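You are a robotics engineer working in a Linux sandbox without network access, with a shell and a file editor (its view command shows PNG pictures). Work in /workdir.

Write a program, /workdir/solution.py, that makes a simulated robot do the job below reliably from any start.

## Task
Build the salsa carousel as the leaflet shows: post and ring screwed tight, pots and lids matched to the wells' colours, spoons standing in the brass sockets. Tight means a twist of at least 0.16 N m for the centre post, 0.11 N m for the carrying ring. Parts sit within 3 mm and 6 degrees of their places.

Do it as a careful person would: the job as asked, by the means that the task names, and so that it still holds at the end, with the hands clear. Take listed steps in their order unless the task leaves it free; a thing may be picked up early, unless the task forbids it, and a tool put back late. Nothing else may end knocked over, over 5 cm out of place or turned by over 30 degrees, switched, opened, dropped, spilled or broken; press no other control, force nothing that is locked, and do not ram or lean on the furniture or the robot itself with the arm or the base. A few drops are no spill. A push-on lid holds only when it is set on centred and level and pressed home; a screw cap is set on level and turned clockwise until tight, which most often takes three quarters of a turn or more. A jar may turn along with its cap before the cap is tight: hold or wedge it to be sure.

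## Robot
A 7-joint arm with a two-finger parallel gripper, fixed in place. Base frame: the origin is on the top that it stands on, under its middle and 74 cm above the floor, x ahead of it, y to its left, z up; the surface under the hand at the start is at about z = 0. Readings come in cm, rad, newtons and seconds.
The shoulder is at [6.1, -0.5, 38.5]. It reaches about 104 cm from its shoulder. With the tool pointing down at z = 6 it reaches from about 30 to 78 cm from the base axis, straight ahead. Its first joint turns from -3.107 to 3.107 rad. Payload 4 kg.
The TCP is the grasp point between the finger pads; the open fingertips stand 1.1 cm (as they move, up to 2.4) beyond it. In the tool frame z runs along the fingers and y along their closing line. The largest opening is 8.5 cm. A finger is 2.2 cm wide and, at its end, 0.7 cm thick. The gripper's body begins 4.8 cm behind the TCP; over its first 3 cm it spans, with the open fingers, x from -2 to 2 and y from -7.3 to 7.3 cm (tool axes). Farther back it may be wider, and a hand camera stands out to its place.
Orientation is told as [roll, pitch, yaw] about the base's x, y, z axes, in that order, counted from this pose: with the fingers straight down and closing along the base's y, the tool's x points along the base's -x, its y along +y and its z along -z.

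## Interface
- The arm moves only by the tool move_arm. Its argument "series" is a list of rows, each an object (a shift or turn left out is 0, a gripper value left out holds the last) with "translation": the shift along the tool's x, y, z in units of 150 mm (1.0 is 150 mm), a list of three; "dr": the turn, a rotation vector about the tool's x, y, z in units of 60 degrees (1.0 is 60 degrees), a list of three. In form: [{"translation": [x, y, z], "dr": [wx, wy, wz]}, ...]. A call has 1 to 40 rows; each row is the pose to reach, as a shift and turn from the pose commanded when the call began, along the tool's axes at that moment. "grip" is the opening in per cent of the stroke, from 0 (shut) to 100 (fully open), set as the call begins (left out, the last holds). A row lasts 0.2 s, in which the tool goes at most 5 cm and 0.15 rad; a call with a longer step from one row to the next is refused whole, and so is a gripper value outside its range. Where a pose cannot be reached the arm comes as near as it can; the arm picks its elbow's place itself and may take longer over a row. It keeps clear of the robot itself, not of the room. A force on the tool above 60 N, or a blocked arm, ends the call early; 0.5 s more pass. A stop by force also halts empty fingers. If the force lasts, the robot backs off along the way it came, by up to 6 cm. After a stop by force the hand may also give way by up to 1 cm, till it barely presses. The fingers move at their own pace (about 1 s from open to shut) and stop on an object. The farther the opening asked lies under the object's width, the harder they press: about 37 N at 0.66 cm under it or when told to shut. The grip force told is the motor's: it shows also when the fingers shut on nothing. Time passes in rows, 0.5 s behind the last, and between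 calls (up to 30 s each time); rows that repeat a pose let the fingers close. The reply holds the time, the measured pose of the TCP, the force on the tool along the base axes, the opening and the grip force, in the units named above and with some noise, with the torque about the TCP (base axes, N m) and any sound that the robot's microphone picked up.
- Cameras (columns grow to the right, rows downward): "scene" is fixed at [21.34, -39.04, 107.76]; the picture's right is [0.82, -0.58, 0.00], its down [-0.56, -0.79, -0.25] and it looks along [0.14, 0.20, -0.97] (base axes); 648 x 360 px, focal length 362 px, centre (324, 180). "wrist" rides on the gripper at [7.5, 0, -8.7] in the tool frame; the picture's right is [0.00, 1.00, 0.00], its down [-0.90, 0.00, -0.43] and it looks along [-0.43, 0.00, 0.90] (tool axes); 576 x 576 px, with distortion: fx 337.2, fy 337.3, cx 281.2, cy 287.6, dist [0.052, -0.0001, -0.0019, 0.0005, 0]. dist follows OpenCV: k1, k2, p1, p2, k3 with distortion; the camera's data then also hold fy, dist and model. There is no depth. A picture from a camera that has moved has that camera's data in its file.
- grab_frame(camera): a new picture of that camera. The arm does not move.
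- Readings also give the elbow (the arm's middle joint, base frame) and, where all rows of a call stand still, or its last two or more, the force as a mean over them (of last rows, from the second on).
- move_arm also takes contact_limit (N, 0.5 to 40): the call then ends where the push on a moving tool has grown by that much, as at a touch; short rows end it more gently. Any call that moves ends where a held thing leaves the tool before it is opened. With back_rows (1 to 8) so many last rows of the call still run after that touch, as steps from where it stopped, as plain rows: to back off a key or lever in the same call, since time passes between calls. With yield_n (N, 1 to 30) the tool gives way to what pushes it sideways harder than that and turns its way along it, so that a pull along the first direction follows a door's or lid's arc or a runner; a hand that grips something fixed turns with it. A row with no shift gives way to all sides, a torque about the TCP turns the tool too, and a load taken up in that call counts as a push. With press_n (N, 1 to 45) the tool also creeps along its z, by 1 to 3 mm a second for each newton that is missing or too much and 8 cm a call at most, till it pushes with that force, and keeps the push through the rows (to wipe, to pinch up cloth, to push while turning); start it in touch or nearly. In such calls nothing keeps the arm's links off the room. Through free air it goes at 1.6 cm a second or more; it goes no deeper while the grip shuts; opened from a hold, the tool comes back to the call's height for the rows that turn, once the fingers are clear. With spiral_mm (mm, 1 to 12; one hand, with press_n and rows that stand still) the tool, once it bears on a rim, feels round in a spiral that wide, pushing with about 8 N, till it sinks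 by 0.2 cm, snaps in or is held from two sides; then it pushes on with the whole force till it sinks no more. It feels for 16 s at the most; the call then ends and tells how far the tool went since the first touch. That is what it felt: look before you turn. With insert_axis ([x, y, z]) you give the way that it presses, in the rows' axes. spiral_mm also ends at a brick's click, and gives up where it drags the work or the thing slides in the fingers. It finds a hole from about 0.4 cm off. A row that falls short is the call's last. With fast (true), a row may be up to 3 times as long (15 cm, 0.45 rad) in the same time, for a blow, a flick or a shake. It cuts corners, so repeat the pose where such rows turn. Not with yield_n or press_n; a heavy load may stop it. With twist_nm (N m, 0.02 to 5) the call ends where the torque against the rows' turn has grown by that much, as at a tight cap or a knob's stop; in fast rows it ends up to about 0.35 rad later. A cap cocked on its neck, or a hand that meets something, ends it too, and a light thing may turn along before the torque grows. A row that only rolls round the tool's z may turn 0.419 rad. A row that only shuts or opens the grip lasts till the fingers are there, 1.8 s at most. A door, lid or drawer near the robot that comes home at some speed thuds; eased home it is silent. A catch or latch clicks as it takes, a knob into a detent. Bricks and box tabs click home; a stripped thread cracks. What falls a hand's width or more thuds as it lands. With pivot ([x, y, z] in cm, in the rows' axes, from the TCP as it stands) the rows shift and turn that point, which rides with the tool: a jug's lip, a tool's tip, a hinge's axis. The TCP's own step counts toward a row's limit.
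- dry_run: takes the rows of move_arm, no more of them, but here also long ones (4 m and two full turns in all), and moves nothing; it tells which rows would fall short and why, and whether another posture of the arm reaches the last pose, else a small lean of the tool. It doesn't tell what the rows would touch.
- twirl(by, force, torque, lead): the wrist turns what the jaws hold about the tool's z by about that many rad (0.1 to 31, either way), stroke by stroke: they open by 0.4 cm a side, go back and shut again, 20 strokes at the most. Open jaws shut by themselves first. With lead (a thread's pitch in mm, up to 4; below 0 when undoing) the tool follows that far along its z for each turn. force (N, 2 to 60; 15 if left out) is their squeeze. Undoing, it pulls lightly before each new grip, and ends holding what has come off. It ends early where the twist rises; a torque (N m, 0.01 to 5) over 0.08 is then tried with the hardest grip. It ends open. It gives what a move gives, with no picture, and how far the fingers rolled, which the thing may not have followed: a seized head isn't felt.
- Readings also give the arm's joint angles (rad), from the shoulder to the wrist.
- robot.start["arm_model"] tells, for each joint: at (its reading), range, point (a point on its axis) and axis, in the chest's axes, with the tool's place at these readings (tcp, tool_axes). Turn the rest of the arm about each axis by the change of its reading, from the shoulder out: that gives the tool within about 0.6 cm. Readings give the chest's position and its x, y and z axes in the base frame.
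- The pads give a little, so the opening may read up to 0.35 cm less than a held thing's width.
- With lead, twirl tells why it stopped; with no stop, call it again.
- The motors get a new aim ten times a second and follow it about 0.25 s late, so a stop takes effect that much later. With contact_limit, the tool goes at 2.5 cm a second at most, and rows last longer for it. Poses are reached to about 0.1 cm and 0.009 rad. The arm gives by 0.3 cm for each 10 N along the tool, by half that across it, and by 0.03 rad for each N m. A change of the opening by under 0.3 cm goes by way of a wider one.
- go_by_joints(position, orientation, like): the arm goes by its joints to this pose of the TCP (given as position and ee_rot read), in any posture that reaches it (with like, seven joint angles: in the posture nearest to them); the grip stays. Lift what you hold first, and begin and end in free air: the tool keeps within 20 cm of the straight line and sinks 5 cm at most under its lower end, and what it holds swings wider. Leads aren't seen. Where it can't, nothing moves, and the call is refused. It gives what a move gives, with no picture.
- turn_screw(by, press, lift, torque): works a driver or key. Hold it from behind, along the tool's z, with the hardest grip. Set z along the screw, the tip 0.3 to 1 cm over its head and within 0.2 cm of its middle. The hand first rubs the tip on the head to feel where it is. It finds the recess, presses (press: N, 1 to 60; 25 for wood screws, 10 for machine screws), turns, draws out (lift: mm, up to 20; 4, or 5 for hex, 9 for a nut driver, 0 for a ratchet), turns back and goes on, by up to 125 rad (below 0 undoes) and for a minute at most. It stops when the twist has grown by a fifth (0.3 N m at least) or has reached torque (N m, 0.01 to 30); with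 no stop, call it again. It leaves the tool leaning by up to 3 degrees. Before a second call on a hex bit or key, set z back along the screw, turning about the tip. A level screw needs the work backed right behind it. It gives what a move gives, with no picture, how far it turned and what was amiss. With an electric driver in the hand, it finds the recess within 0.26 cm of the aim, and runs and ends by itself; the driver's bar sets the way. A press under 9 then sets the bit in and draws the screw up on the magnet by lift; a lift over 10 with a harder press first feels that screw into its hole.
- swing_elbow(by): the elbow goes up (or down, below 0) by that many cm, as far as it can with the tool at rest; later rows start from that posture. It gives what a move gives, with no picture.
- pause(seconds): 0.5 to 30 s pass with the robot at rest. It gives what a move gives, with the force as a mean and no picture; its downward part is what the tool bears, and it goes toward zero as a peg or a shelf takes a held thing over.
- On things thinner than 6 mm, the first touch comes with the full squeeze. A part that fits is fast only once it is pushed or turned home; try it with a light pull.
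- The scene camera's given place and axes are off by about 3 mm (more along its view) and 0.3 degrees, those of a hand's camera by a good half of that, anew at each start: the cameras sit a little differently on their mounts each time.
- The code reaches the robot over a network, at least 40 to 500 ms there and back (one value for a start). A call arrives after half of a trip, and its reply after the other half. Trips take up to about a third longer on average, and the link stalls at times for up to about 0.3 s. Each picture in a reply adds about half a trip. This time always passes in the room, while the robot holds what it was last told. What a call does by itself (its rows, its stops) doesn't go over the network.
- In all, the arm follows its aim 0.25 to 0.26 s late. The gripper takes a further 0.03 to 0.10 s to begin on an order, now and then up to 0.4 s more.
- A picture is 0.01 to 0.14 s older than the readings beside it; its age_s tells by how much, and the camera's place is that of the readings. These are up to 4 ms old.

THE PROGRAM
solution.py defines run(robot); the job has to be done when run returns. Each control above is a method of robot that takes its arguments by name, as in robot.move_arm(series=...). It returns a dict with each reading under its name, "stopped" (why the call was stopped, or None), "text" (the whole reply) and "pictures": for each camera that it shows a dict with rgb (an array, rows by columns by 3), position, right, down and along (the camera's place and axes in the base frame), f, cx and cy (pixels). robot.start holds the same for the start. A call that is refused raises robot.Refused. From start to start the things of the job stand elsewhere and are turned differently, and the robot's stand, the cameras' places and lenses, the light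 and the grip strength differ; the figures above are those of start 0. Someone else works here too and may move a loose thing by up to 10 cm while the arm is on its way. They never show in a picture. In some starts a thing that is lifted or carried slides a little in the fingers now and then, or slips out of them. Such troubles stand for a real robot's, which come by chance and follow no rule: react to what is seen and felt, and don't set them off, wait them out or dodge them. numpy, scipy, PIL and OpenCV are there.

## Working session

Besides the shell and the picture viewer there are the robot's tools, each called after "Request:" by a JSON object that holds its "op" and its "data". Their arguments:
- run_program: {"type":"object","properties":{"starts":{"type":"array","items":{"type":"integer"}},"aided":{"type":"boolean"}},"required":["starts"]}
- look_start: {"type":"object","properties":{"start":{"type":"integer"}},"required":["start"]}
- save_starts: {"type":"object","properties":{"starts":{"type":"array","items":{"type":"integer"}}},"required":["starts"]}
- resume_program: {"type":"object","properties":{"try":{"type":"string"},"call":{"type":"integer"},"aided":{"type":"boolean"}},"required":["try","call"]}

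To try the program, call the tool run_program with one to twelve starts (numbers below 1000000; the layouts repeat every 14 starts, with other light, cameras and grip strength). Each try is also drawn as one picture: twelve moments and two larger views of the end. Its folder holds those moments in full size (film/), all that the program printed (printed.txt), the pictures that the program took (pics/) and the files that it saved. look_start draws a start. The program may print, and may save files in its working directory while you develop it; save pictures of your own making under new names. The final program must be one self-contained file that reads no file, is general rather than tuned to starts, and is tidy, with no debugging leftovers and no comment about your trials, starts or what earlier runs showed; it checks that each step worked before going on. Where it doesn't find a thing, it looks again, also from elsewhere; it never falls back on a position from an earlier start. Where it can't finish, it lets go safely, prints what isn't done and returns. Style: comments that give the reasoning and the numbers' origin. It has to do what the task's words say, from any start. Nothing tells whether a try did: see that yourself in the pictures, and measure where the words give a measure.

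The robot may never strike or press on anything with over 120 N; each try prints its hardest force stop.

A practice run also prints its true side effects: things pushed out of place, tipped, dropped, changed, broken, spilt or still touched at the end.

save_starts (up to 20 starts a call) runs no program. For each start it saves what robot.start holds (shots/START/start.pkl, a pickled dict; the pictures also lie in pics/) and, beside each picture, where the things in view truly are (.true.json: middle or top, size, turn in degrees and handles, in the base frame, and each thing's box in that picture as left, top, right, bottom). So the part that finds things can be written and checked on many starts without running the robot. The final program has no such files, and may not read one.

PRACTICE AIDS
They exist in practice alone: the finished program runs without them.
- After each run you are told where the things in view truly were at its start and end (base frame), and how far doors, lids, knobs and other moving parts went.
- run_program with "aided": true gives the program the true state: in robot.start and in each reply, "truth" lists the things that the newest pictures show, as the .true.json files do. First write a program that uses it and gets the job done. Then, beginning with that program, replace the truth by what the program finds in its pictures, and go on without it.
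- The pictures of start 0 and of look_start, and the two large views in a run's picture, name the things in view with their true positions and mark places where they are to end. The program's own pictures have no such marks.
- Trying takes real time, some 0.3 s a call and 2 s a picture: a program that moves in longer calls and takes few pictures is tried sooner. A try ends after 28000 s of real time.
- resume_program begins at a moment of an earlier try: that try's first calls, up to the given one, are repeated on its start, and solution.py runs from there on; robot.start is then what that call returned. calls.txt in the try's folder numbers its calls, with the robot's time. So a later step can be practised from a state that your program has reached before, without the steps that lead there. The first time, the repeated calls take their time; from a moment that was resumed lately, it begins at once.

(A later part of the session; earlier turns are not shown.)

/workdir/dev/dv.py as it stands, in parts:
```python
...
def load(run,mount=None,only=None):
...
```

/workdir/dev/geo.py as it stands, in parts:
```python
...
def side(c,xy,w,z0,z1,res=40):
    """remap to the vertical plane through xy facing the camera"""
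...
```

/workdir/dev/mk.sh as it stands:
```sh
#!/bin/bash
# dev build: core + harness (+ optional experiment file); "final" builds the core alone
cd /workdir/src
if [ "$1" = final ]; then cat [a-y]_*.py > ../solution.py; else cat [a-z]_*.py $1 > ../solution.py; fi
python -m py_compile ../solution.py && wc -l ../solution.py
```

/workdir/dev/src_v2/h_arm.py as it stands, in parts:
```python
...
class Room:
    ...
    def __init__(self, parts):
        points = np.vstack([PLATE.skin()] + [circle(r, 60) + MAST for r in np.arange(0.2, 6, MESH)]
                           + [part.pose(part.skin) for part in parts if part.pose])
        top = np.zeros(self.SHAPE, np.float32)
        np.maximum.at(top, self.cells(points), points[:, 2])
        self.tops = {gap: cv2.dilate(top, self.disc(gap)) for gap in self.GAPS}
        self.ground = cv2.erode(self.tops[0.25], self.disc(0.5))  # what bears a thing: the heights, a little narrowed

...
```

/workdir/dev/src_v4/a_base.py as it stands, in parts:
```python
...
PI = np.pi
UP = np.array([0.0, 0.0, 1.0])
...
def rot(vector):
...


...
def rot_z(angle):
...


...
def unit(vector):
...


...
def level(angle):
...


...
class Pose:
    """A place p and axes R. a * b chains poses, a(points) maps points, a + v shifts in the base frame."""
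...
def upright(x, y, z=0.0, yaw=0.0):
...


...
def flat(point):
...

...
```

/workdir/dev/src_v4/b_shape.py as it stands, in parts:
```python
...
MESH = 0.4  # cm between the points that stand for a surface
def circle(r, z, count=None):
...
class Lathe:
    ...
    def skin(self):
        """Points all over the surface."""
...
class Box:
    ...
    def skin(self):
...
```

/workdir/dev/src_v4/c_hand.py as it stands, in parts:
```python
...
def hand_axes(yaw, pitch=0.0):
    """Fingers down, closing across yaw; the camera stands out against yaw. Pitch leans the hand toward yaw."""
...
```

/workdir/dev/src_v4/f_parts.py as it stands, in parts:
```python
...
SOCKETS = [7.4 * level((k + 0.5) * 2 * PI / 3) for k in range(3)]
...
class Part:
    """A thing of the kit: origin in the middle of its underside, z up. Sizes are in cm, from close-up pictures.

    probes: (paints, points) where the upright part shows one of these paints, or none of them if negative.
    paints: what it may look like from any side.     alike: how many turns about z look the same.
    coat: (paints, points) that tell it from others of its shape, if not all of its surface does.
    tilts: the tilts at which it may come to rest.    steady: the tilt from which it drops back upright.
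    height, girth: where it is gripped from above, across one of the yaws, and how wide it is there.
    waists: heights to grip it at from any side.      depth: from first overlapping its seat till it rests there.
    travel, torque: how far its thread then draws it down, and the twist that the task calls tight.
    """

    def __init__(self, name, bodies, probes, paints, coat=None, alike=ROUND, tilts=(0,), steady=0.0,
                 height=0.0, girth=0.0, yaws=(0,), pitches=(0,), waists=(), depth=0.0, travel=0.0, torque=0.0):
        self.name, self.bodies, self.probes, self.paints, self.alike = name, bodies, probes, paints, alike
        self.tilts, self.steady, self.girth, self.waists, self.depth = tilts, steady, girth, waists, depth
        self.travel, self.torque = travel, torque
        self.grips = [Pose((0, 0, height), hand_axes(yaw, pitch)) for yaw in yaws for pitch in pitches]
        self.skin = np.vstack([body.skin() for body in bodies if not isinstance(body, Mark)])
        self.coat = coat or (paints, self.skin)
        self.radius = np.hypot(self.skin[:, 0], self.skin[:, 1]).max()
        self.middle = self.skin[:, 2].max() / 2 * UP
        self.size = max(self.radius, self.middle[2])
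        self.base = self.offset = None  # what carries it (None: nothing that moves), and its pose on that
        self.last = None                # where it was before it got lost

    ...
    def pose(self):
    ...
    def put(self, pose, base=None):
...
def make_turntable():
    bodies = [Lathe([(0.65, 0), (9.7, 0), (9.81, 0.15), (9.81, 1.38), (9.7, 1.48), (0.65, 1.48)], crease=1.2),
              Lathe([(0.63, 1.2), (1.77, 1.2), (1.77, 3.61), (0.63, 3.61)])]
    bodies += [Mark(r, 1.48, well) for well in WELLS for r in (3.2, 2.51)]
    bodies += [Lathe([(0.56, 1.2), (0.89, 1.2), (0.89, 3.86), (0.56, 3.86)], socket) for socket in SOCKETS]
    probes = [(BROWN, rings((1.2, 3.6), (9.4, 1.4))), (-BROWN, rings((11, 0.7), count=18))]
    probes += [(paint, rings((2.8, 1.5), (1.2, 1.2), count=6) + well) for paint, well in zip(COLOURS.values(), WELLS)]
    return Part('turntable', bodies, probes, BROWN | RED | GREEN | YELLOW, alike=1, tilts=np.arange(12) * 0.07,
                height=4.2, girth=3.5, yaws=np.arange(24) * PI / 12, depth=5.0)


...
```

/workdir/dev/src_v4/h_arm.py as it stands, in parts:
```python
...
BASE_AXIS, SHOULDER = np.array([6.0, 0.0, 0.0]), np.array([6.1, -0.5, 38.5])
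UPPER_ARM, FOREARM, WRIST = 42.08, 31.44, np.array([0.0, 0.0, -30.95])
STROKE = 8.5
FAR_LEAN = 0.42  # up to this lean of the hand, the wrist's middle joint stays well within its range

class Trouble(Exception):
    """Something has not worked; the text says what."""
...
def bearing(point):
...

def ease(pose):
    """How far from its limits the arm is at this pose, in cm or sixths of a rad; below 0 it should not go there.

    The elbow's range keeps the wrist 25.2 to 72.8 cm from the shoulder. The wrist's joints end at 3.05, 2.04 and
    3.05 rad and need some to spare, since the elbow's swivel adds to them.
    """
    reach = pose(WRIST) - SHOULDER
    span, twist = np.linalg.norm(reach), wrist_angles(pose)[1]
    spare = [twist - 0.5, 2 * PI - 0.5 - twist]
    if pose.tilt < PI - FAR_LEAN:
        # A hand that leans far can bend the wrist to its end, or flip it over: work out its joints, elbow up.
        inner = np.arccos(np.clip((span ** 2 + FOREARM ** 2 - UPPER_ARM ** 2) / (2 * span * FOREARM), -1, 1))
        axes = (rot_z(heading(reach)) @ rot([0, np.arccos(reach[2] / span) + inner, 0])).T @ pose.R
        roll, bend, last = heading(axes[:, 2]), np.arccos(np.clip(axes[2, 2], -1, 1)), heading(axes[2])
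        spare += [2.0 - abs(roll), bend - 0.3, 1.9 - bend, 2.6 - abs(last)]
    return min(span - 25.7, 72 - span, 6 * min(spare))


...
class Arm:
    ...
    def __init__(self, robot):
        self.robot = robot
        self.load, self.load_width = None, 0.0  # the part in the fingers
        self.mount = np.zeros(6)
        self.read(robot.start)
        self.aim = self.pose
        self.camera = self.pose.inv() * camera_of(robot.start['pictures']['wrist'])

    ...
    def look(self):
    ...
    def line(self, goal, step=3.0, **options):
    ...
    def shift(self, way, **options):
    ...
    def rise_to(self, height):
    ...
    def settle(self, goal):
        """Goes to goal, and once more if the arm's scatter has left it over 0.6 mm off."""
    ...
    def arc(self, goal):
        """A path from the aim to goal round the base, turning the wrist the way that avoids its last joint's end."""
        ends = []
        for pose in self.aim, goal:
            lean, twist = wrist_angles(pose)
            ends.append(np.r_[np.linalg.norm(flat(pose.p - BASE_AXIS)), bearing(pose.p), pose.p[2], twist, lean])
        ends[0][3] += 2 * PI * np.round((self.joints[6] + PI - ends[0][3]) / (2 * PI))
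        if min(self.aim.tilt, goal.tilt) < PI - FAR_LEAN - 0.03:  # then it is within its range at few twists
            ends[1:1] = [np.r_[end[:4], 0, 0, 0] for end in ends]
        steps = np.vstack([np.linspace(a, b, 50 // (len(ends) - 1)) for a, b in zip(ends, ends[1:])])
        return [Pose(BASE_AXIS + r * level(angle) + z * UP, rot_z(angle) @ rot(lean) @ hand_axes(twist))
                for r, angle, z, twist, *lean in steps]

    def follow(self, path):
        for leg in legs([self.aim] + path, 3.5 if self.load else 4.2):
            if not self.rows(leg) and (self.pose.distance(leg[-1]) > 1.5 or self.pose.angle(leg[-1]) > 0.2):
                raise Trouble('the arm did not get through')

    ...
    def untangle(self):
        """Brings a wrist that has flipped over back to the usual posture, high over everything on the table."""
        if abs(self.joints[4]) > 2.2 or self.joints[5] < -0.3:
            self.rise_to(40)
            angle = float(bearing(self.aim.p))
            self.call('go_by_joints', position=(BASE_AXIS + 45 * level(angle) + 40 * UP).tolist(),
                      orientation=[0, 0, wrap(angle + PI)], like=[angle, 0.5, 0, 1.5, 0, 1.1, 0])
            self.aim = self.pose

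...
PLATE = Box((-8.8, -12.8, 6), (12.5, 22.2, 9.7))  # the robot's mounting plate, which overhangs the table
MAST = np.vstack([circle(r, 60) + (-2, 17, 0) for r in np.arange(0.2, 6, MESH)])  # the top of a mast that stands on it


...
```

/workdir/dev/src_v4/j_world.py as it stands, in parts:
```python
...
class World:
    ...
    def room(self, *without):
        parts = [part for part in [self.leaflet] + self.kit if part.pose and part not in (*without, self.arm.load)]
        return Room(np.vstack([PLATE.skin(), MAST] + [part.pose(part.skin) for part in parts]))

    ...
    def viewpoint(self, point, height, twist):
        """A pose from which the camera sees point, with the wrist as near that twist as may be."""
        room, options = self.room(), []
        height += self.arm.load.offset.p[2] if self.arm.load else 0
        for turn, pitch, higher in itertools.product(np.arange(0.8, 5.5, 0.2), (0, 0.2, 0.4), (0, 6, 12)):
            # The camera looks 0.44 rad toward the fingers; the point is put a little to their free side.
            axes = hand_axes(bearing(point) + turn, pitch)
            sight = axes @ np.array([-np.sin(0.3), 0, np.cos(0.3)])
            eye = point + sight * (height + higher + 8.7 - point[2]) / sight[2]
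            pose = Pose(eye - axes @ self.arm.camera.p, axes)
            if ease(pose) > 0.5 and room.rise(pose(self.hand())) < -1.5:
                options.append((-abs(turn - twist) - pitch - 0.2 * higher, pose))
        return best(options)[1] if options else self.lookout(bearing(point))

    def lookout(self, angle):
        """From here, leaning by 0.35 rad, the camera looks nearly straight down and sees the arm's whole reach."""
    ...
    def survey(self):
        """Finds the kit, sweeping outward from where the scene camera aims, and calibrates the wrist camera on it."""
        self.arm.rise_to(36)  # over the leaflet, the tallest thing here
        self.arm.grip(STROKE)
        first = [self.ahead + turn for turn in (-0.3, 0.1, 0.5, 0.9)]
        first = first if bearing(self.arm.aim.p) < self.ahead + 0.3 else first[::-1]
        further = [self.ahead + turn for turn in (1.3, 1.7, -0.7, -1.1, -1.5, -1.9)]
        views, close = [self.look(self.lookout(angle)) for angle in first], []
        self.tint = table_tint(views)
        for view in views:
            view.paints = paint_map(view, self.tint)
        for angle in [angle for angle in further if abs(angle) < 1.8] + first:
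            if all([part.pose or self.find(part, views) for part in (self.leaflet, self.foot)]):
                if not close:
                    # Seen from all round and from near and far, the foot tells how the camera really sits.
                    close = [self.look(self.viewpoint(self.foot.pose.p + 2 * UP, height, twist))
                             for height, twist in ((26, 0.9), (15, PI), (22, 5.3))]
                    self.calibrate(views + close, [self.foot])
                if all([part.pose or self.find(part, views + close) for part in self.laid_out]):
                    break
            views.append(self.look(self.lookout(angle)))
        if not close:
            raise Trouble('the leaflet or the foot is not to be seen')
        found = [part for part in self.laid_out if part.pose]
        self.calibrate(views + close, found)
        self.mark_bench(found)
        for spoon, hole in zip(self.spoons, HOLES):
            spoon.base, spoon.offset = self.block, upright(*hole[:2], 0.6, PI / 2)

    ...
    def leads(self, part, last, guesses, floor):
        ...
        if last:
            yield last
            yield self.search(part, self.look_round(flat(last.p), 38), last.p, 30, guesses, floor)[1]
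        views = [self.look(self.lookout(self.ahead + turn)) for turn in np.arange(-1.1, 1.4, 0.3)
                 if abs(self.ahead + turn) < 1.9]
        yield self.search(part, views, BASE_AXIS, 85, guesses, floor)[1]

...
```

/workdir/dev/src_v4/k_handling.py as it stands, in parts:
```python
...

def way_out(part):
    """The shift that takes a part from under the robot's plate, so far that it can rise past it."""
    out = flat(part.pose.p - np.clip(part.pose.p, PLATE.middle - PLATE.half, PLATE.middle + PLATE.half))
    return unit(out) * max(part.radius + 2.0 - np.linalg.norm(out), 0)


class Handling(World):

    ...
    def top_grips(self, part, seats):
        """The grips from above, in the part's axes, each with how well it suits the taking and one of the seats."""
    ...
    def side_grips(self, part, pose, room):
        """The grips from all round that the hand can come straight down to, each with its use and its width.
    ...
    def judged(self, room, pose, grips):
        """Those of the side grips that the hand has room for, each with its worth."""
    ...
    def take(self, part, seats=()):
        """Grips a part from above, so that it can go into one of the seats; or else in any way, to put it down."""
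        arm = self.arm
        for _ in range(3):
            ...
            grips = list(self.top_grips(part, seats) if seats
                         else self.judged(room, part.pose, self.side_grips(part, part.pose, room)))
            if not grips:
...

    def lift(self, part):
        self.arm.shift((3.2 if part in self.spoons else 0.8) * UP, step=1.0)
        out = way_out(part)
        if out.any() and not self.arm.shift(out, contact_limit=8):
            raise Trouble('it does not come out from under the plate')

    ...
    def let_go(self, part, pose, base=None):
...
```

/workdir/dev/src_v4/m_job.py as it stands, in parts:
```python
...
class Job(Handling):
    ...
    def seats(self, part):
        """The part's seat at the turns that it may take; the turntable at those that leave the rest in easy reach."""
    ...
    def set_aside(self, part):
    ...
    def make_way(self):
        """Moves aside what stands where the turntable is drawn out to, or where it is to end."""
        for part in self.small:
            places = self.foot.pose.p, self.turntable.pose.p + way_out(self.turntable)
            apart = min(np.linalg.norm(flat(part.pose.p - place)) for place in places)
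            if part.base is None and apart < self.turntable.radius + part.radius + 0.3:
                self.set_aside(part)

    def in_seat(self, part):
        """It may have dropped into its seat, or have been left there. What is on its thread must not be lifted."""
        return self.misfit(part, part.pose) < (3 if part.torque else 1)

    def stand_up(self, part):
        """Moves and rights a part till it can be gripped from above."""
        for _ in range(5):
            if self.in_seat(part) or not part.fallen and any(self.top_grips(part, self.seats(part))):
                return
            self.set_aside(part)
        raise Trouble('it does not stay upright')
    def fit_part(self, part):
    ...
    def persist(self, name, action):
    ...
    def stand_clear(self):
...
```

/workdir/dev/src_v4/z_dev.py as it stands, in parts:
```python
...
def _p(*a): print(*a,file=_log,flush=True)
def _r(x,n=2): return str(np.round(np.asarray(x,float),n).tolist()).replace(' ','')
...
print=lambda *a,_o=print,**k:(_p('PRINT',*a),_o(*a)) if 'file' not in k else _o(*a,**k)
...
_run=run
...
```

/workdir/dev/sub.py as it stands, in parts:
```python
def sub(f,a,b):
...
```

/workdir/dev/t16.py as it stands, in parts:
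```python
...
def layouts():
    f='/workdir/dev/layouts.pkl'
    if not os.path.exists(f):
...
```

View /tmp/a.png

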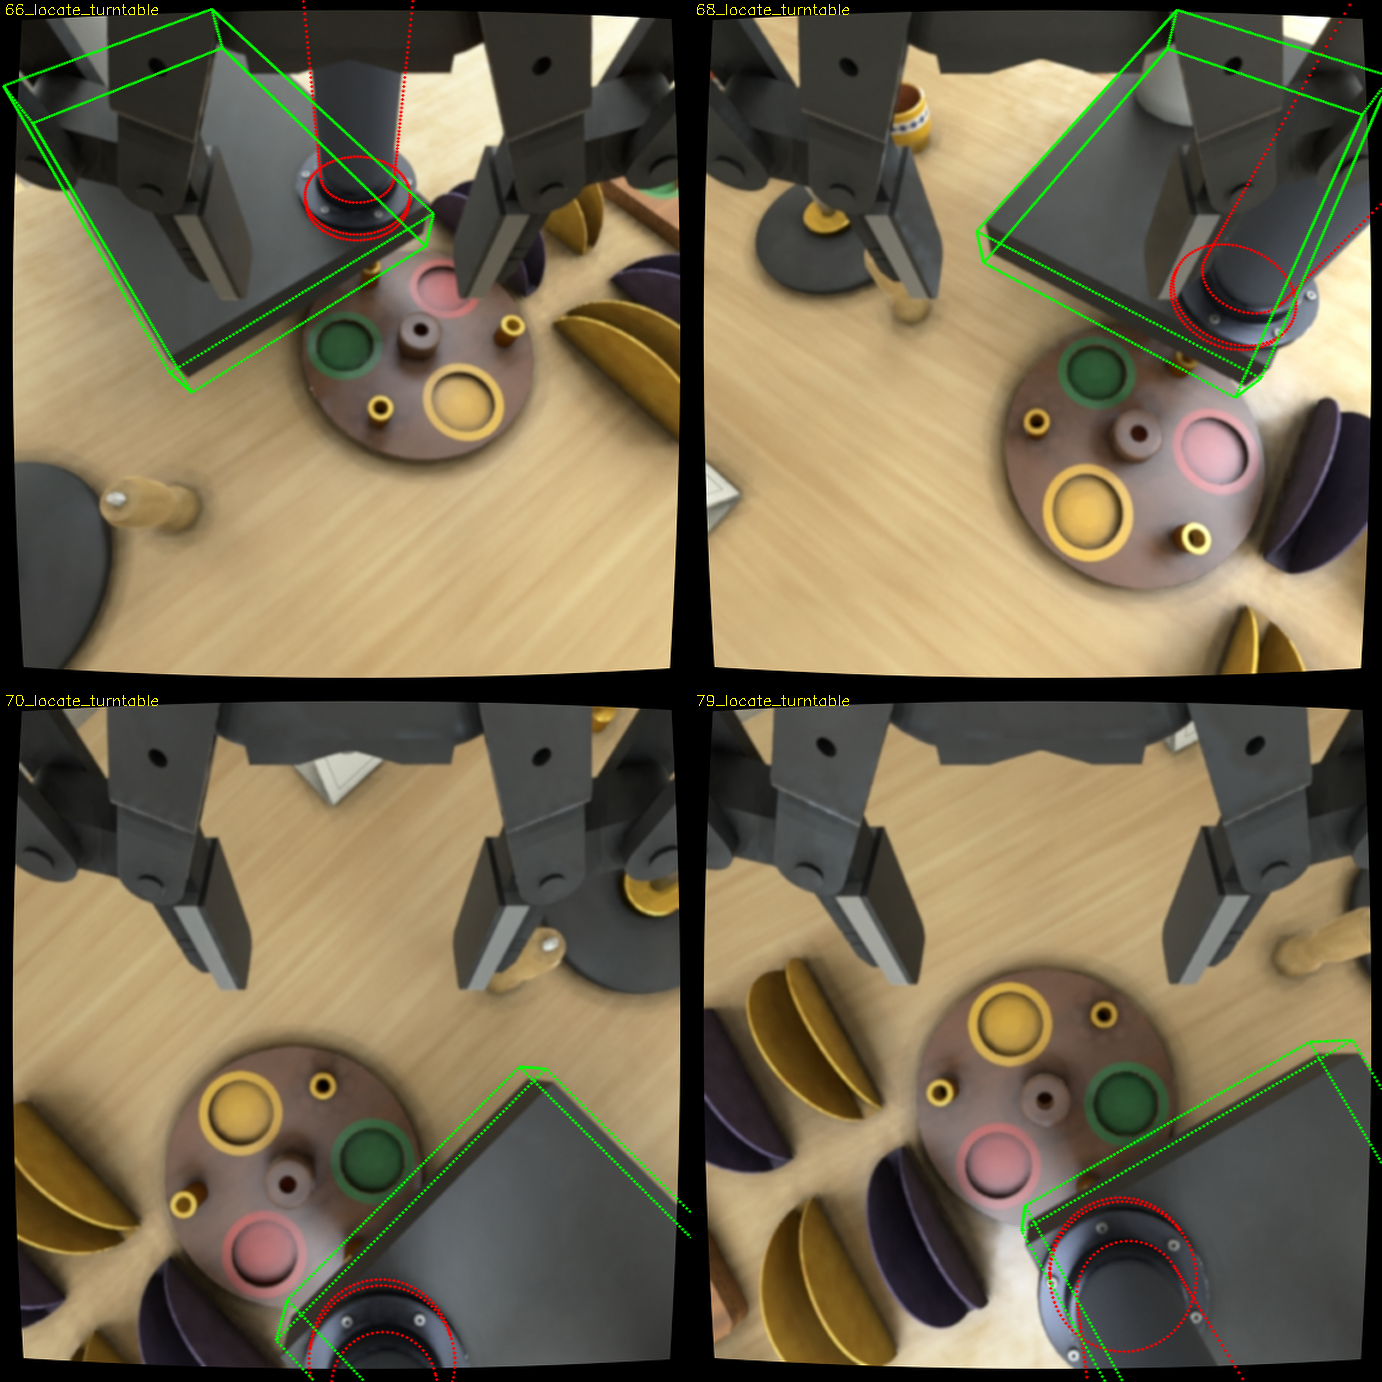

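```bash
cd /workdir/dev; python - <<'E'
import sys; sys.path.insert(0,'/workdir/dev')
from sub import sub
sub('h_arm.py',"""STROKE = 8.5
""","""MAST = np.array([-5.4, 17.2, 0.0])  # a tube stands here on the robot's plate, too tall to pass over
LAST_BEARING = 1.7                  # up to here the arm stays in front of the mast
STROKE = 8.5
""")
sub('h_arm.py',"""def ease(pose):""","""def mast_gap(pose):
    \"\"\"The room between the mast (2.7 cm in radius) and the arm's links, the camera and the knuckles (5 cm each).\"\"\"
    links = np.linspace(BASE_AXIS, pose(WRIST), 12)
    points = np.vstack([links, pose([(6, 0, -10), (0, 2.5, -6), (0, -2.5, -6)])])
    return np.linalg.norm(flat(points - MAST), axis=1).min() - 7.7


def ease(pose):""")
sub('h_arm.py',"return min(span - 25.7, 72 - span, 6 * min(spare))","return min(span - 25.7, 72 - span, 6 * min(spare), mast_gap(pose))")
sub('h_arm.py',"""        self.mount = np.zeros(6)
""","""        self.mount, self.stuck = np.zeros(6), False
""")
sub('h_arm.py',"""        return [Pose(BASE_AXIS + r * level(angle) + z * UP, rot_z(angle) @ rot(lean) @ hand_axes(twist))
                for r, angle, z, twist, *lean in steps]
""","""        path = [Pose(BASE_AXIS + r * level(angle) + z * UP, rot_z(angle) @ rot(lean) @ hand_axes(twist))
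                for r, angle, z, twist, *lean in steps]
        return [pose + max(-mast_gap(pose), 0) * unit(flat(pose.p - MAST)) for pose in path]
""")
sub('h_arm.py',"""                raise Trouble('the arm did not get through')""","""                self.stuck = True
                raise Trouble('the arm did not get through')""")
sub('h_arm.py',"""        \"\"\"Brings a wrist that has flipped over back to the usual posture, high over everything on the table.\"\"\"
        if abs(self.joints[4]) > 2.2 or self.joints[5] < -0.3:
            self.rise_to(40)
            angle = float(bearing(self.aim.p))
""","""        \"\"\"Brings an arm that is stuck or has flipped its wrist back to the usual posture, high over everything.\"\"\"
        if self.stuck or abs(self.joints[4]) > 2.2 or self.joints[5] < -0.3:
            self.rise_to(40)
            self.stuck, angle = False, float(np.clip(bearing(self.aim.p), -1.3, 1.3))
""")
sub('h_arm.py',"""MAST = np.vstack([circle(r, 60) + (-2, 17, 0) for r in np.arange(0.2, 6, MESH)])  # the top of a mast that stands on it
""","""

def clear_of_plate(place, radius):
    \"\"\"The nearest place from which a thing of that radius can rise past the plate.\"\"\"
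    while True:
        out = flat(place - np.clip(place, PLATE.middle - PLATE.half, PLATE.middle + PLATE.half))
        if np.linalg.norm(out) > radius + 2:
            return place
        place = place + 0.2 * (unit(out) if out.any() else level(bearing(place)))
""")
sub('j_world.py',"[PLATE.skin(), MAST]","[PLATE.skin()]")
sub('j_world.py',"""        room, options = self.room(), []
        height +=""","""        room, options = self.room(), []
        # What lies behind the mast is seen from beside it.
        point = BASE_AXIS + rot_z(min(LAST_BEARING - 0.1 - bearing(point), 0)) @ (point - BASE_AXIS)
        height +=""")
sub('j_world.py',"if abs(angle) < 1.8] + first","if abs(angle) < LAST_BEARING] + first")
sub('j_world.py',"""        views = [self.look(self.lookout(self.ahead + turn)) for turn in np.arange(-1.1, 1.4, 0.3)
                 if abs(self.ahead + turn) < 1.9]
""","""        angles = np.linspace(self.ahead - 1.1, min(self.ahead + 1.3, LAST_BEARING), 8)
        views = [self.look(self.lookout(angle)) for angle in angles]
""")
sub('k_handling.py',"""def way_out(part):
    \"\"\"The shift that takes a part from under the robot's plate, so far that it can rise past it.\"\"\"
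    out = flat(part.pose.p - np.clip(part.pose.p, PLATE.middle - PLATE.half, PLATE.middle + PLATE.half))
    return unit(out) * max(part.radius + 2.0 - np.linalg.norm(out), 0)


""","")
sub('k_handling.py',"""        out = way_out(part)
""","""        out = clear_of_plate(part.pose.p, part.radius) - part.pose.p
""")
sub('k_handling.py',"else self.judged(room, part.pose, self.side_grips(part, part.pose, room)))","else self.judged(room, part.pose, part.handles or self.side_grips(part, part.pose, room)))")
sub('f_parts.py',"""    waists: heights to grip it at from any side.      depth: from first overlapping its seat till it rests there.
""","""    waists: heights to grip it at from any side.      handles: (use, grip, width) to drag it by, if it has no waists.
    depth: from first overlapping its seat till it rests there.
""")
sub('f_parts.py',"""                 height=0.0, girth=0.0, yaws=(0,), pitches=(0,), waists=(), depth=0.0, travel=0.0, torque=0.0):""","""                 height=0.0, girth=0.0, yaws=(0,), pitches=(0,), waists=(), handles=(),
                 depth=0.0, travel=0.0, torque=0.0):""")
sub('f_parts.py',"self.travel, self.torque = travel, torque","self.handles, self.travel, self.torque = handles, travel, torque")
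sub('f_parts.py',"""    return Part('turntable', bodies,""","""    handles = [(0, Pose(socket + 4.6 * UP, hand_axes(k * PI / 8)), 1.78) for socket in SOCKETS for k in range(16)]
    return Part('turntable', bodies,""")
sub('f_parts.py',"yaws=np.arange(24) * PI / 12, depth=5.0)","yaws=np.arange(24) * PI / 12, handles=handles, depth=5.0)")
sub('m_job.py',"""        \"\"\"Moves aside what stands where the turntable is drawn out to, or where it is to end.\"\"\"
        for part in self.small:
            places = self.foot.pose.p, self.turntable.pose.p + way_out(self.turntable)
            apart = min(np.linalg.norm(flat(part.pose.p - place)) for place in places)
            if part.base is None and apart < self.turntable.radius + part.radius + 0.3:
                self.set_aside(part)
""","""        \"\"\"Moves aside what stands where the turntable is drawn out to, or where it is to end.

        If its hub is under the plate or behind the mast, it is then dragged out by a socket.
        \"\"\"
        table = self.turntable
        hemmed_in = not self.in_seat(table) and not any(self.top_grips(table, self.seats(table)))
        forward = hemmed_in * max(MAST[0] + 9 - table.pose.p[0], 0) * level(0)
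        yard = clear_of_plate(table.pose.p + forward, table.radius)
        for part in self.small:
            apart = min(np.linalg.norm(flat(part.pose.p - place)) for place in (self.foot.pose.p, yard))
            if part.base is None and apart < table.radius + part.radius + 0.3:
                self.set_aside(part)
        if hemmed_in:
            self.take(table)
            self.arm.shift(flat(yard - table.pose.p), step=1.0, contact_limit=12)
            self.let_go(table, upright(*table.pose.p[:2], 0, table.pose.yaw))
""")
E
cat > exp7.py <<'E'

# capture zone of the spoon socket
def _experiment(robot):
    robot.start['pictures']=robot._r.grab_frame(camera='wrist')['pictures']
    job=Job(robot); arm=job.arm
    def tr():
        T=robot._r.grab_frame(camera='wrist')['truth']
        t=next(t for t in T if t['name']=='turntable'); s=min((t for t in T if t['name']=='salsa spoon'),key=lambda t:np.linalg.norm(t['centre'][:2]-arm.pose.p[:2]))
        P=upright(*t['centre'][:2],0,np.radians(t['yaw'])+PI/2); k=min(P(SOCKETS),key=lambda k:np.linalg.norm(k[:2]-arm.pose.p[:2]))
        return k,unit(flat(k-P.p)),np.array(s['centre']),s['tilt'],t['yaw']
    k,rad,s,tl,yaw=tr(); off=flat(s-arm.pose.p); R=arm.pose.R; z=arm.pose.p[2]-(s[2]-5.4)+6.66
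    _p('off',off,z,tl)
    for a,b in sorted(itertools.product((-0.3,-0.2,-0.1,0,0.1,0.2,0.3),repeat=2),key=lambda ab:np.hypot(*ab)):
        tan=np.cross(UP,rad); goal=Pose(k+a*rad+b*tan-off+(z+0.5)*UP,R)
        arm.line(goal); arm.settle(goal); p0=arm.pose.p
        arm.shift(-1.7*UP,step=0.5,contact_limit=5,touching=True); p1=arm.pose.p; F=np.array(arm.reply['ft_force'])
        e0,e1=flat(p0)+off-k,flat(p1)+off-k
        arm.line(goal)
        k,rad,s,tl,y2=tr(); off=flat(s-arm.pose.p)
        _p('TAP',a,b,'e0 %.2f %.2f e1 %.2f %.2f depth %.2f F %.1f %.1f %.1f dyaw %.1f tilt %s'%(e0@rad,e0@tan,e1@rad,e1@tan,z-p1[2],F@rad,F@tan,F[2],y2-yaw,tl),_r(off),'%.2f'%(arm.pose.p[2]-s[2])); yaw=y2
E
./mk.sh /workdir/dev/exp7.py; grep -n "^ *46[5-9]\b\|^ *470\b" ../runs/029_start62/calls.txt | cut -c1-150;  grep -n "c 46[5-9] " ../runs/029_start62/log.txt | cut -c1-120
```

```text
2014 ../solution.py
465:465 865.7 s move_arm
466:466 866.9 s move_arm
467:467 871.9 s move_arm
468:468 872.9 s move_arm
469:469 873.2 s grab_frame
470:470 875.4 s move_arm
625:  c 465 move_ 4  [54.19,39.12,14.72] [-0.0,-0.0,-2.97] F [-0.5,0.2,0.3] T -0.03 w 0.8 j [0.4,-0.3,1.1,-0.3] t 865.7 
627:  c 466 move_ 1  [54.14,39.1,16.91] [-0.0,-0.0,-2.97] F [-0.2,0.5,-0.6] T 0.0 w 0.8 j [0.4,-0.4,1.1,-0.3] t 866.9  
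628:  c 467 move_ 21  [25.36,18.38,20.99] [0.0,0.0,2.35] F [-0.7,0.6,0.7] T 0.02 w 0.8 j [0.7,-0.3,0.6,-1.2] t 871.9  
629:  c 468 move_ 1  [25.45,18.39,20.54] [0.0,-0.0,2.35] F [-0.2,-1.1,0.5] T 0.0 w 0.8 j [0.7,-0.4,0.6,-1.1] t 872.9  
630:  c 469 look
```

Request:
{"op": "resume_program", "data": {"try": "029_start62", "call": 469, "aided": true}}

```text
start 62: the program ran to its end; ended at 877 s after 1 calls; force stops 2, the hardest at 76 N; side effects: salsa spoon block tipped; picture: runs/030_start62/film.png
truly, at the start (base frame, cm): carousel foot middle [30.5, 23.6, 3.9], turned 3.0 degrees; bearing ring middle [19.6, 37.5, 0.5], turned 112.0 degrees; turntable middle [3.0, 28.2, 1.9], turned 0.0 degrees; salsa pot middle [55.2, 14.1, 2.6], turned 65.0 degrees; pot lid middle [68.3, 31.6, 1.7], turned 88.0 degrees; salsa spoon middle [48.3, 38.1, 6.0], turned 10.0 degrees; salsa pot middle [65.5, 20.5, 2.6], turned 74.0 degrees; pot lid middle [45.8, 22.1, 1.7], turned 93.0 degrees; salsa spoon middle [54.2, 39.1, 6.0], turned 10.0 degrees; salsa pot middle [33.5, 9.4, 2.6], turned 105.0 degrees; pot lid middle [55.4, 27.5, 1.7], turned 90.0 degrees; salsa spoon middle [60.1, 40.1, 6.0], turned 10.0 degrees; centre post middle [18.2, 26.9, 4.8], turned 85.0 degrees; carrying ring middle [39.3, 36.2, 2.7], turned -27.0 degrees; salsa carousel leaflet middle [39.6, 55.4, 13.3], turned -1.0 degrees; spoon block middle [54.2, 39.1, 1.5], turned 10.0 degrees
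truly, at the end (base frame, cm): turntable middle [31.3, 23.1, 4.7], turned -93.0 degrees; salsa pot middle [55.2, 14.1, 2.6], turned 65.0 degrees; pot lid middle [68.3, 31.6, 1.7], turned 88.0 degrees; salsa spoon middle [31.5, 32.1, 5.6], turned -15.0 degrees; salsa pot middle [65.5, 20.5, 2.6], turned 74.0 degrees; pot lid middle [45.8, 22.1, 1.7], turned 93.0 degrees; salsa spoon middle [36.9, 31.3, 5.6], turned -12.0 degrees; salsa pot middle [33.5, 9.4, 2.6], turned 105.0 degrees; pot lid middle [55.4, 27.5, 1.7], turned 90.0 degrees; salsa spoon middle [42.8, 30.2, 5.5], turned -4.0 degrees; centre post middle [23.5, 20.6, 5.6], turned -50.0 degrees; carrying ring middle [28.9, 37.3, 2.7], turned -78.0 degrees; taco shell middle [-17.0, 39.5, 3.1], turned 0.0 degrees; spoon block middle [37.6, 34.3, 2.3], turned -10.0 degrees; salsa carousel leaflet middle [34.4, 60.4, 13.3], turned 0.0 degrees; taco shell middle [-17.0, 22.5, 3.1], turned 0.0 degrees
Traceback (most recent call last):
  File "solution.py", line 1991, in run
    try: globals().get('_experiment',_run)(_Robot(robot))
         ~~~~~~~~~~~~~~~~~~~~~~~~~~~~~~~~~^^^^^^^^^^^^^^^
  File "solution.py", line 1999, in _experiment
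    job=Job(robot); arm=job.arm
  File "solution.py", line 1986, in _i
    def _i(self,robot): _S['job']=self; _init(self,robot)
                                        ~~~~~^^^^^^^^^^^^
  File "solution.py", line 1679, in __init__
    super().__init__(robot)
    ~~~~~~~~~~~~~~~~^^^^^^^
  File "solution.py", line 1130, in __init__
    scene = camera_of(robot.start['pictures']['scene'])
                      ~~~~~~~~~~~~~~~~~~~~~~~^^^^^^^^^
KeyError: 'scene'
calls 0 pics 0 real 2 cpu 1
```

```bash
cd /workdir/dev; head -30 exp6.py; grep -n "mast_gap\|hemmed_in" ../src/*.py | head; python - <<'E'
import json,glob
for s in range(100,114):
    T=json.load(open(sorted(glob.glob(f'/workdir/shots/{s}/pics/*scene*.true.json'))[0]))
    T=T if isinstance(T,list) else T.get('things',T)
    print(s%14,[ (t['name'][:9],[round(x,1) for x in t['centre'][:2]]) for t in T if t['name'] in('carousel foot','turntable')])
E
```

```text
_FEET={0:(36.0,-5.9),1:(29.5,24.9),2:(31.6,23.9),4:(30.2,26.6),5:(29.0,24.6),6:(30.5,23.6),8:(29.4,23.8),9:(29.5,24.7),10:(32.1,27.4),11:(29.2,25.2),12:(29.7,26.2),13:(27.9,27.9)}
_PLAN={0:'S',1:'C',2:'B',4:'S',5:'C',6:'B',8:'S',9:'B',10:'C',11:'C',12:'C',13:'C'}
_SEED=3
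def _truth_of(part):
    key='salsa pot' if part.name.endswith('pot') else 'pot lid' if part.name.endswith('lid') else 'salsa spoon' if part.name[-1].isdigit() else part.name
    return [(t['centre'],t['tilt']) for t in _S['truth'] or [] if t['name']==key]
def _arm_drops(job,pending,rng):
    rows0=Arm.rows; follow0=Arm.follow
    def follow(self,path):
        part=self.load
        if not(part and part.name in pending and _S['tag'].startswith('set_in') and len(path)>5): return follow0(self,path)
        tilt=pending.pop(part.name)
        poses=[p for leg in legs([self.aim]+path,3.5) for p in leg]; far=rng.uniform(0,8 if pending else 28)
        k=int(np.clip(sum(np.linalg.norm(flat(p.p-poses[0].p))<far for p in poses),1,len(poses)-1))
        for a in range(0,k,20): rows0(self,poses[a:min(a+20,k)])
        more=poses[k:k+2]
        if tilt:
            room=job.room(); O=[]
            for w in rng.uniform(0,2*PI,30):
                T=Pose(self.aim.p,rot(tilt*level(w))@self.aim.R)
                O.append((min(ease(T),1)+min(room.gap(T(job.hand(self.width+1.2))),1)+min(room.gap(T(part.offset(part.skin))),0.5),T))
            w,T=best(O)
            if w>1: back=self.aim; self.line(T); more=[self.aim]
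        _p('DROP',part.name,'at',_r(part.pose.p),'row',k,'of',len(poses),'tilt %.2f'%part.pose.tilt); self.load=None
        rows0(self,more,grip=float(min(100,100*(self.width+1.2)/STROKE)))
        self.call('pause',seconds=0.6); self.shift(4*UP); self.line(Pose(self.aim.p,poses[k].R)); self.grip(0); self.load=part; self.check_load()
        _p('DROP FAILED'); raise Trouble('emulated')
    Arm.follow=follow
    loc=Job.locate
../src/h_arm.py:37:def mast_gap(pose):
../src/h_arm.py:59:    return min(span - 25.7, 72 - span, 6 * min(spare), mast_gap(pose))
../src/h_arm.py:162:        return [pose + max(-mast_gap(pose), 0) * unit(flat(pose.p - MAST)) for pose in path]
../src/m_job.py:155:        hemmed_in = not self.in_seat(table) and not any(self.top_grips(table, self.seats(table)))
../src/m_job.py:156:        forward = hemmed_in * max(MAST[0] + 9 - table.pose.p[0], 0) * level(0)
../src/m_job.py:162:        if hemmed_in:
2 [('carousel ', [31.6, 23.9]), ('turntable', [4.3, 30.2])]
3 [('carousel ', [29.0, 24.2]), ('turntable', [4.2, 31.5])]
4 [('carousel ', [30.2, 26.6]), ('turntable', [4.9, 27.8])]
5 [('carousel ', [29.0, 24.6]), ('turntable', [4.2, 29.6])]
6 [('carousel ', [30.5, 23.5]), ('turntable', [3.0, 28.2])]
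7 [('carousel ', [28.5, 25.0]), ('turntable', [2.9, 31.4])]
8 [('carousel ', [29.4, 23.8]), ('turntable', [2.3, 32.0])]
9 [('carousel ', [29.5, 24.7]), ('turntable', [4.9, 33.0])]
10 [('carousel ', [32.0, 27.4]), ('turntable', [2.6, 31.2])]
11 [('carousel ', [29.2, 25.2]), ('turntable', [4.1, 33.2])]
12 [('carousel ', [29.7, 26.2]), ('turntable', [5.8, 32.2])]
13 [('carousel ', [27.9, 27.9]), ('turntable', [3.2, 29.3])]
0 [('carousel ', [36.0, -5.9]), ('turntable', [24.0, 18.0])]
1 [('carousel ', [29.5, 24.9]), ('turntable', [4.2, 32.6])]
```

```bash
cd /workdir/dev; cat > exp7.py <<'E'

_FEET={0:(36.0,-5.9),1:(29.5,24.9),2:(31.6,23.9),3:(29.0,24.2),4:(30.2,26.6),5:(29.0,24.6),6:(30.5,23.6),7:(28.5,25.0),8:(29.4,23.8),9:(29.5,24.7),10:(32.1,27.4),11:(29.2,25.2),12:(29.7,26.2),13:(27.9,27.9)}
_PLAN={6:'N',0:'T',2:'T',12:'T',11:'T',4:(-4.5,23.0),13:(2,21.5),8:(-4.8,39),10:(-2,25),7:(-4.8,30),3:(9,23)}
def _taps(job,robot):
    arm=job.arm; back=arm.aim
    def tr():
        T=robot._r.grab_frame(camera='wrist')['truth']
        t=next(t for t in T if t['name']=='turntable'); s=min((t for t in T if t['name']=='salsa spoon'),key=lambda t:np.linalg.norm(t['centre'][:2]-arm.pose.p[:2]))
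        P=upright(*t['centre'][:2],0,np.radians(t['yaw'])+PI/2); k=min(P(SOCKETS),key=lambda k:np.linalg.norm(k[:2]-s['centre'][:2]))
        return k,unit(flat(k-P.p)),np.array(s['centre']),s['tilt'],t['yaw']
    k,rad,s,tl,yaw=tr(); off=flat(s-arm.pose.p); R=arm.aim.R; z=arm.pose.p[2]-(s[2]-5.4)+6.66
    _p('TAP off',off,z,tl)
    for a,b in sorted(itertools.product((-0.3,-0.2,-0.1,0,0.1,0.2,0.3),repeat=2),key=lambda ab:np.hypot(*ab))[:45]:
        tan=np.cross(UP,rad); goal=Pose(k+a*rad+b*tan-off+(z+0.5)*UP,R)
        arm.line(goal); arm.settle(goal); p0=arm.pose.p
        arm.shift(-1.7*UP,step=0.5,contact_limit=5,touching=True); p1=arm.pose.p; F=np.array(arm.reply['ft_force'])
        e0,e1=flat(p0)+off-k,flat(p1)+off-k
        arm.line(goal)
        k,rad,s,tl,y2=tr(); off=flat(s-arm.pose.p)
        _p('TAP',a,b,'e0 %.2f %.2f e1 %.2f %.2f depth %.2f F %.1f %.1f %.1f dyaw %.1f tilt %s'%(e0@rad,e0@tan,e1@rad,e1@tan,z-p1[2],F@rad,F@tan,F[2],y2-yaw,tl),_r(off),'%.2f'%(arm.pose.p[2]-s[2])); yaw=y2
def _experiment(robot):
    foot=next(t for t in robot.start['truth'] if t['name']=='carousel foot')['centre']
    L=min(_FEET,key=lambda k:np.linalg.norm(np.array(_FEET[k])-foot[:2])); plan=_PLAN.get(L,'N'); print('plan',L,plan)
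    if plan=='N': return _run(robot)
    job=Job(robot); arm=job.arm; job.survey()
    def step(part): job.persist(part.name,lambda:job.fit_part(part))
    if plan=='T':
        for part in [job.bearing,job.turntable]+job.pots+job.lids: step(part)
        lower=Job.lower
        def lo(self,part,home): _taps(job,robot); raise KeyboardInterrupt
        Job.lower=lo
        try: step(job.spoons[0])
        except KeyboardInterrupt: pass
        return
    step(job.bearing); T=job.turntable; home=T.pose; H=T.handles
    k=int(np.argmax([home(s)@level(0.6) for s in SOCKETS])); T.handles=H[16*k:16*k+16]
    job.persist('push',lambda:job.take(T)); T.handles=H
    arm.shift(flat(np.array(plan+(0,))-T.pose.p),step=1.0,contact_limit=12); _p('PUSHED',_r(T.pose.p))
    job.let_go(T,T.pose); job.look(job.viewpoint(job.foot.pose.p,24,PI)); T.put(home)
    step(T); job.stand_clear(); print('done')
E
./mk.sh /workdir/dev/exp7.py; python -c "print([(s,s%14) for s in (160,70,72,82,81,74,83,78,80,77,73)])"
```

```text
2034 ../solution.py
[(160, 6), (70, 0), (72, 2), (82, 12), (81, 11), (74, 4), (83, 13), (78, 8), (80, 10), (77, 7), (73, 3)]
```

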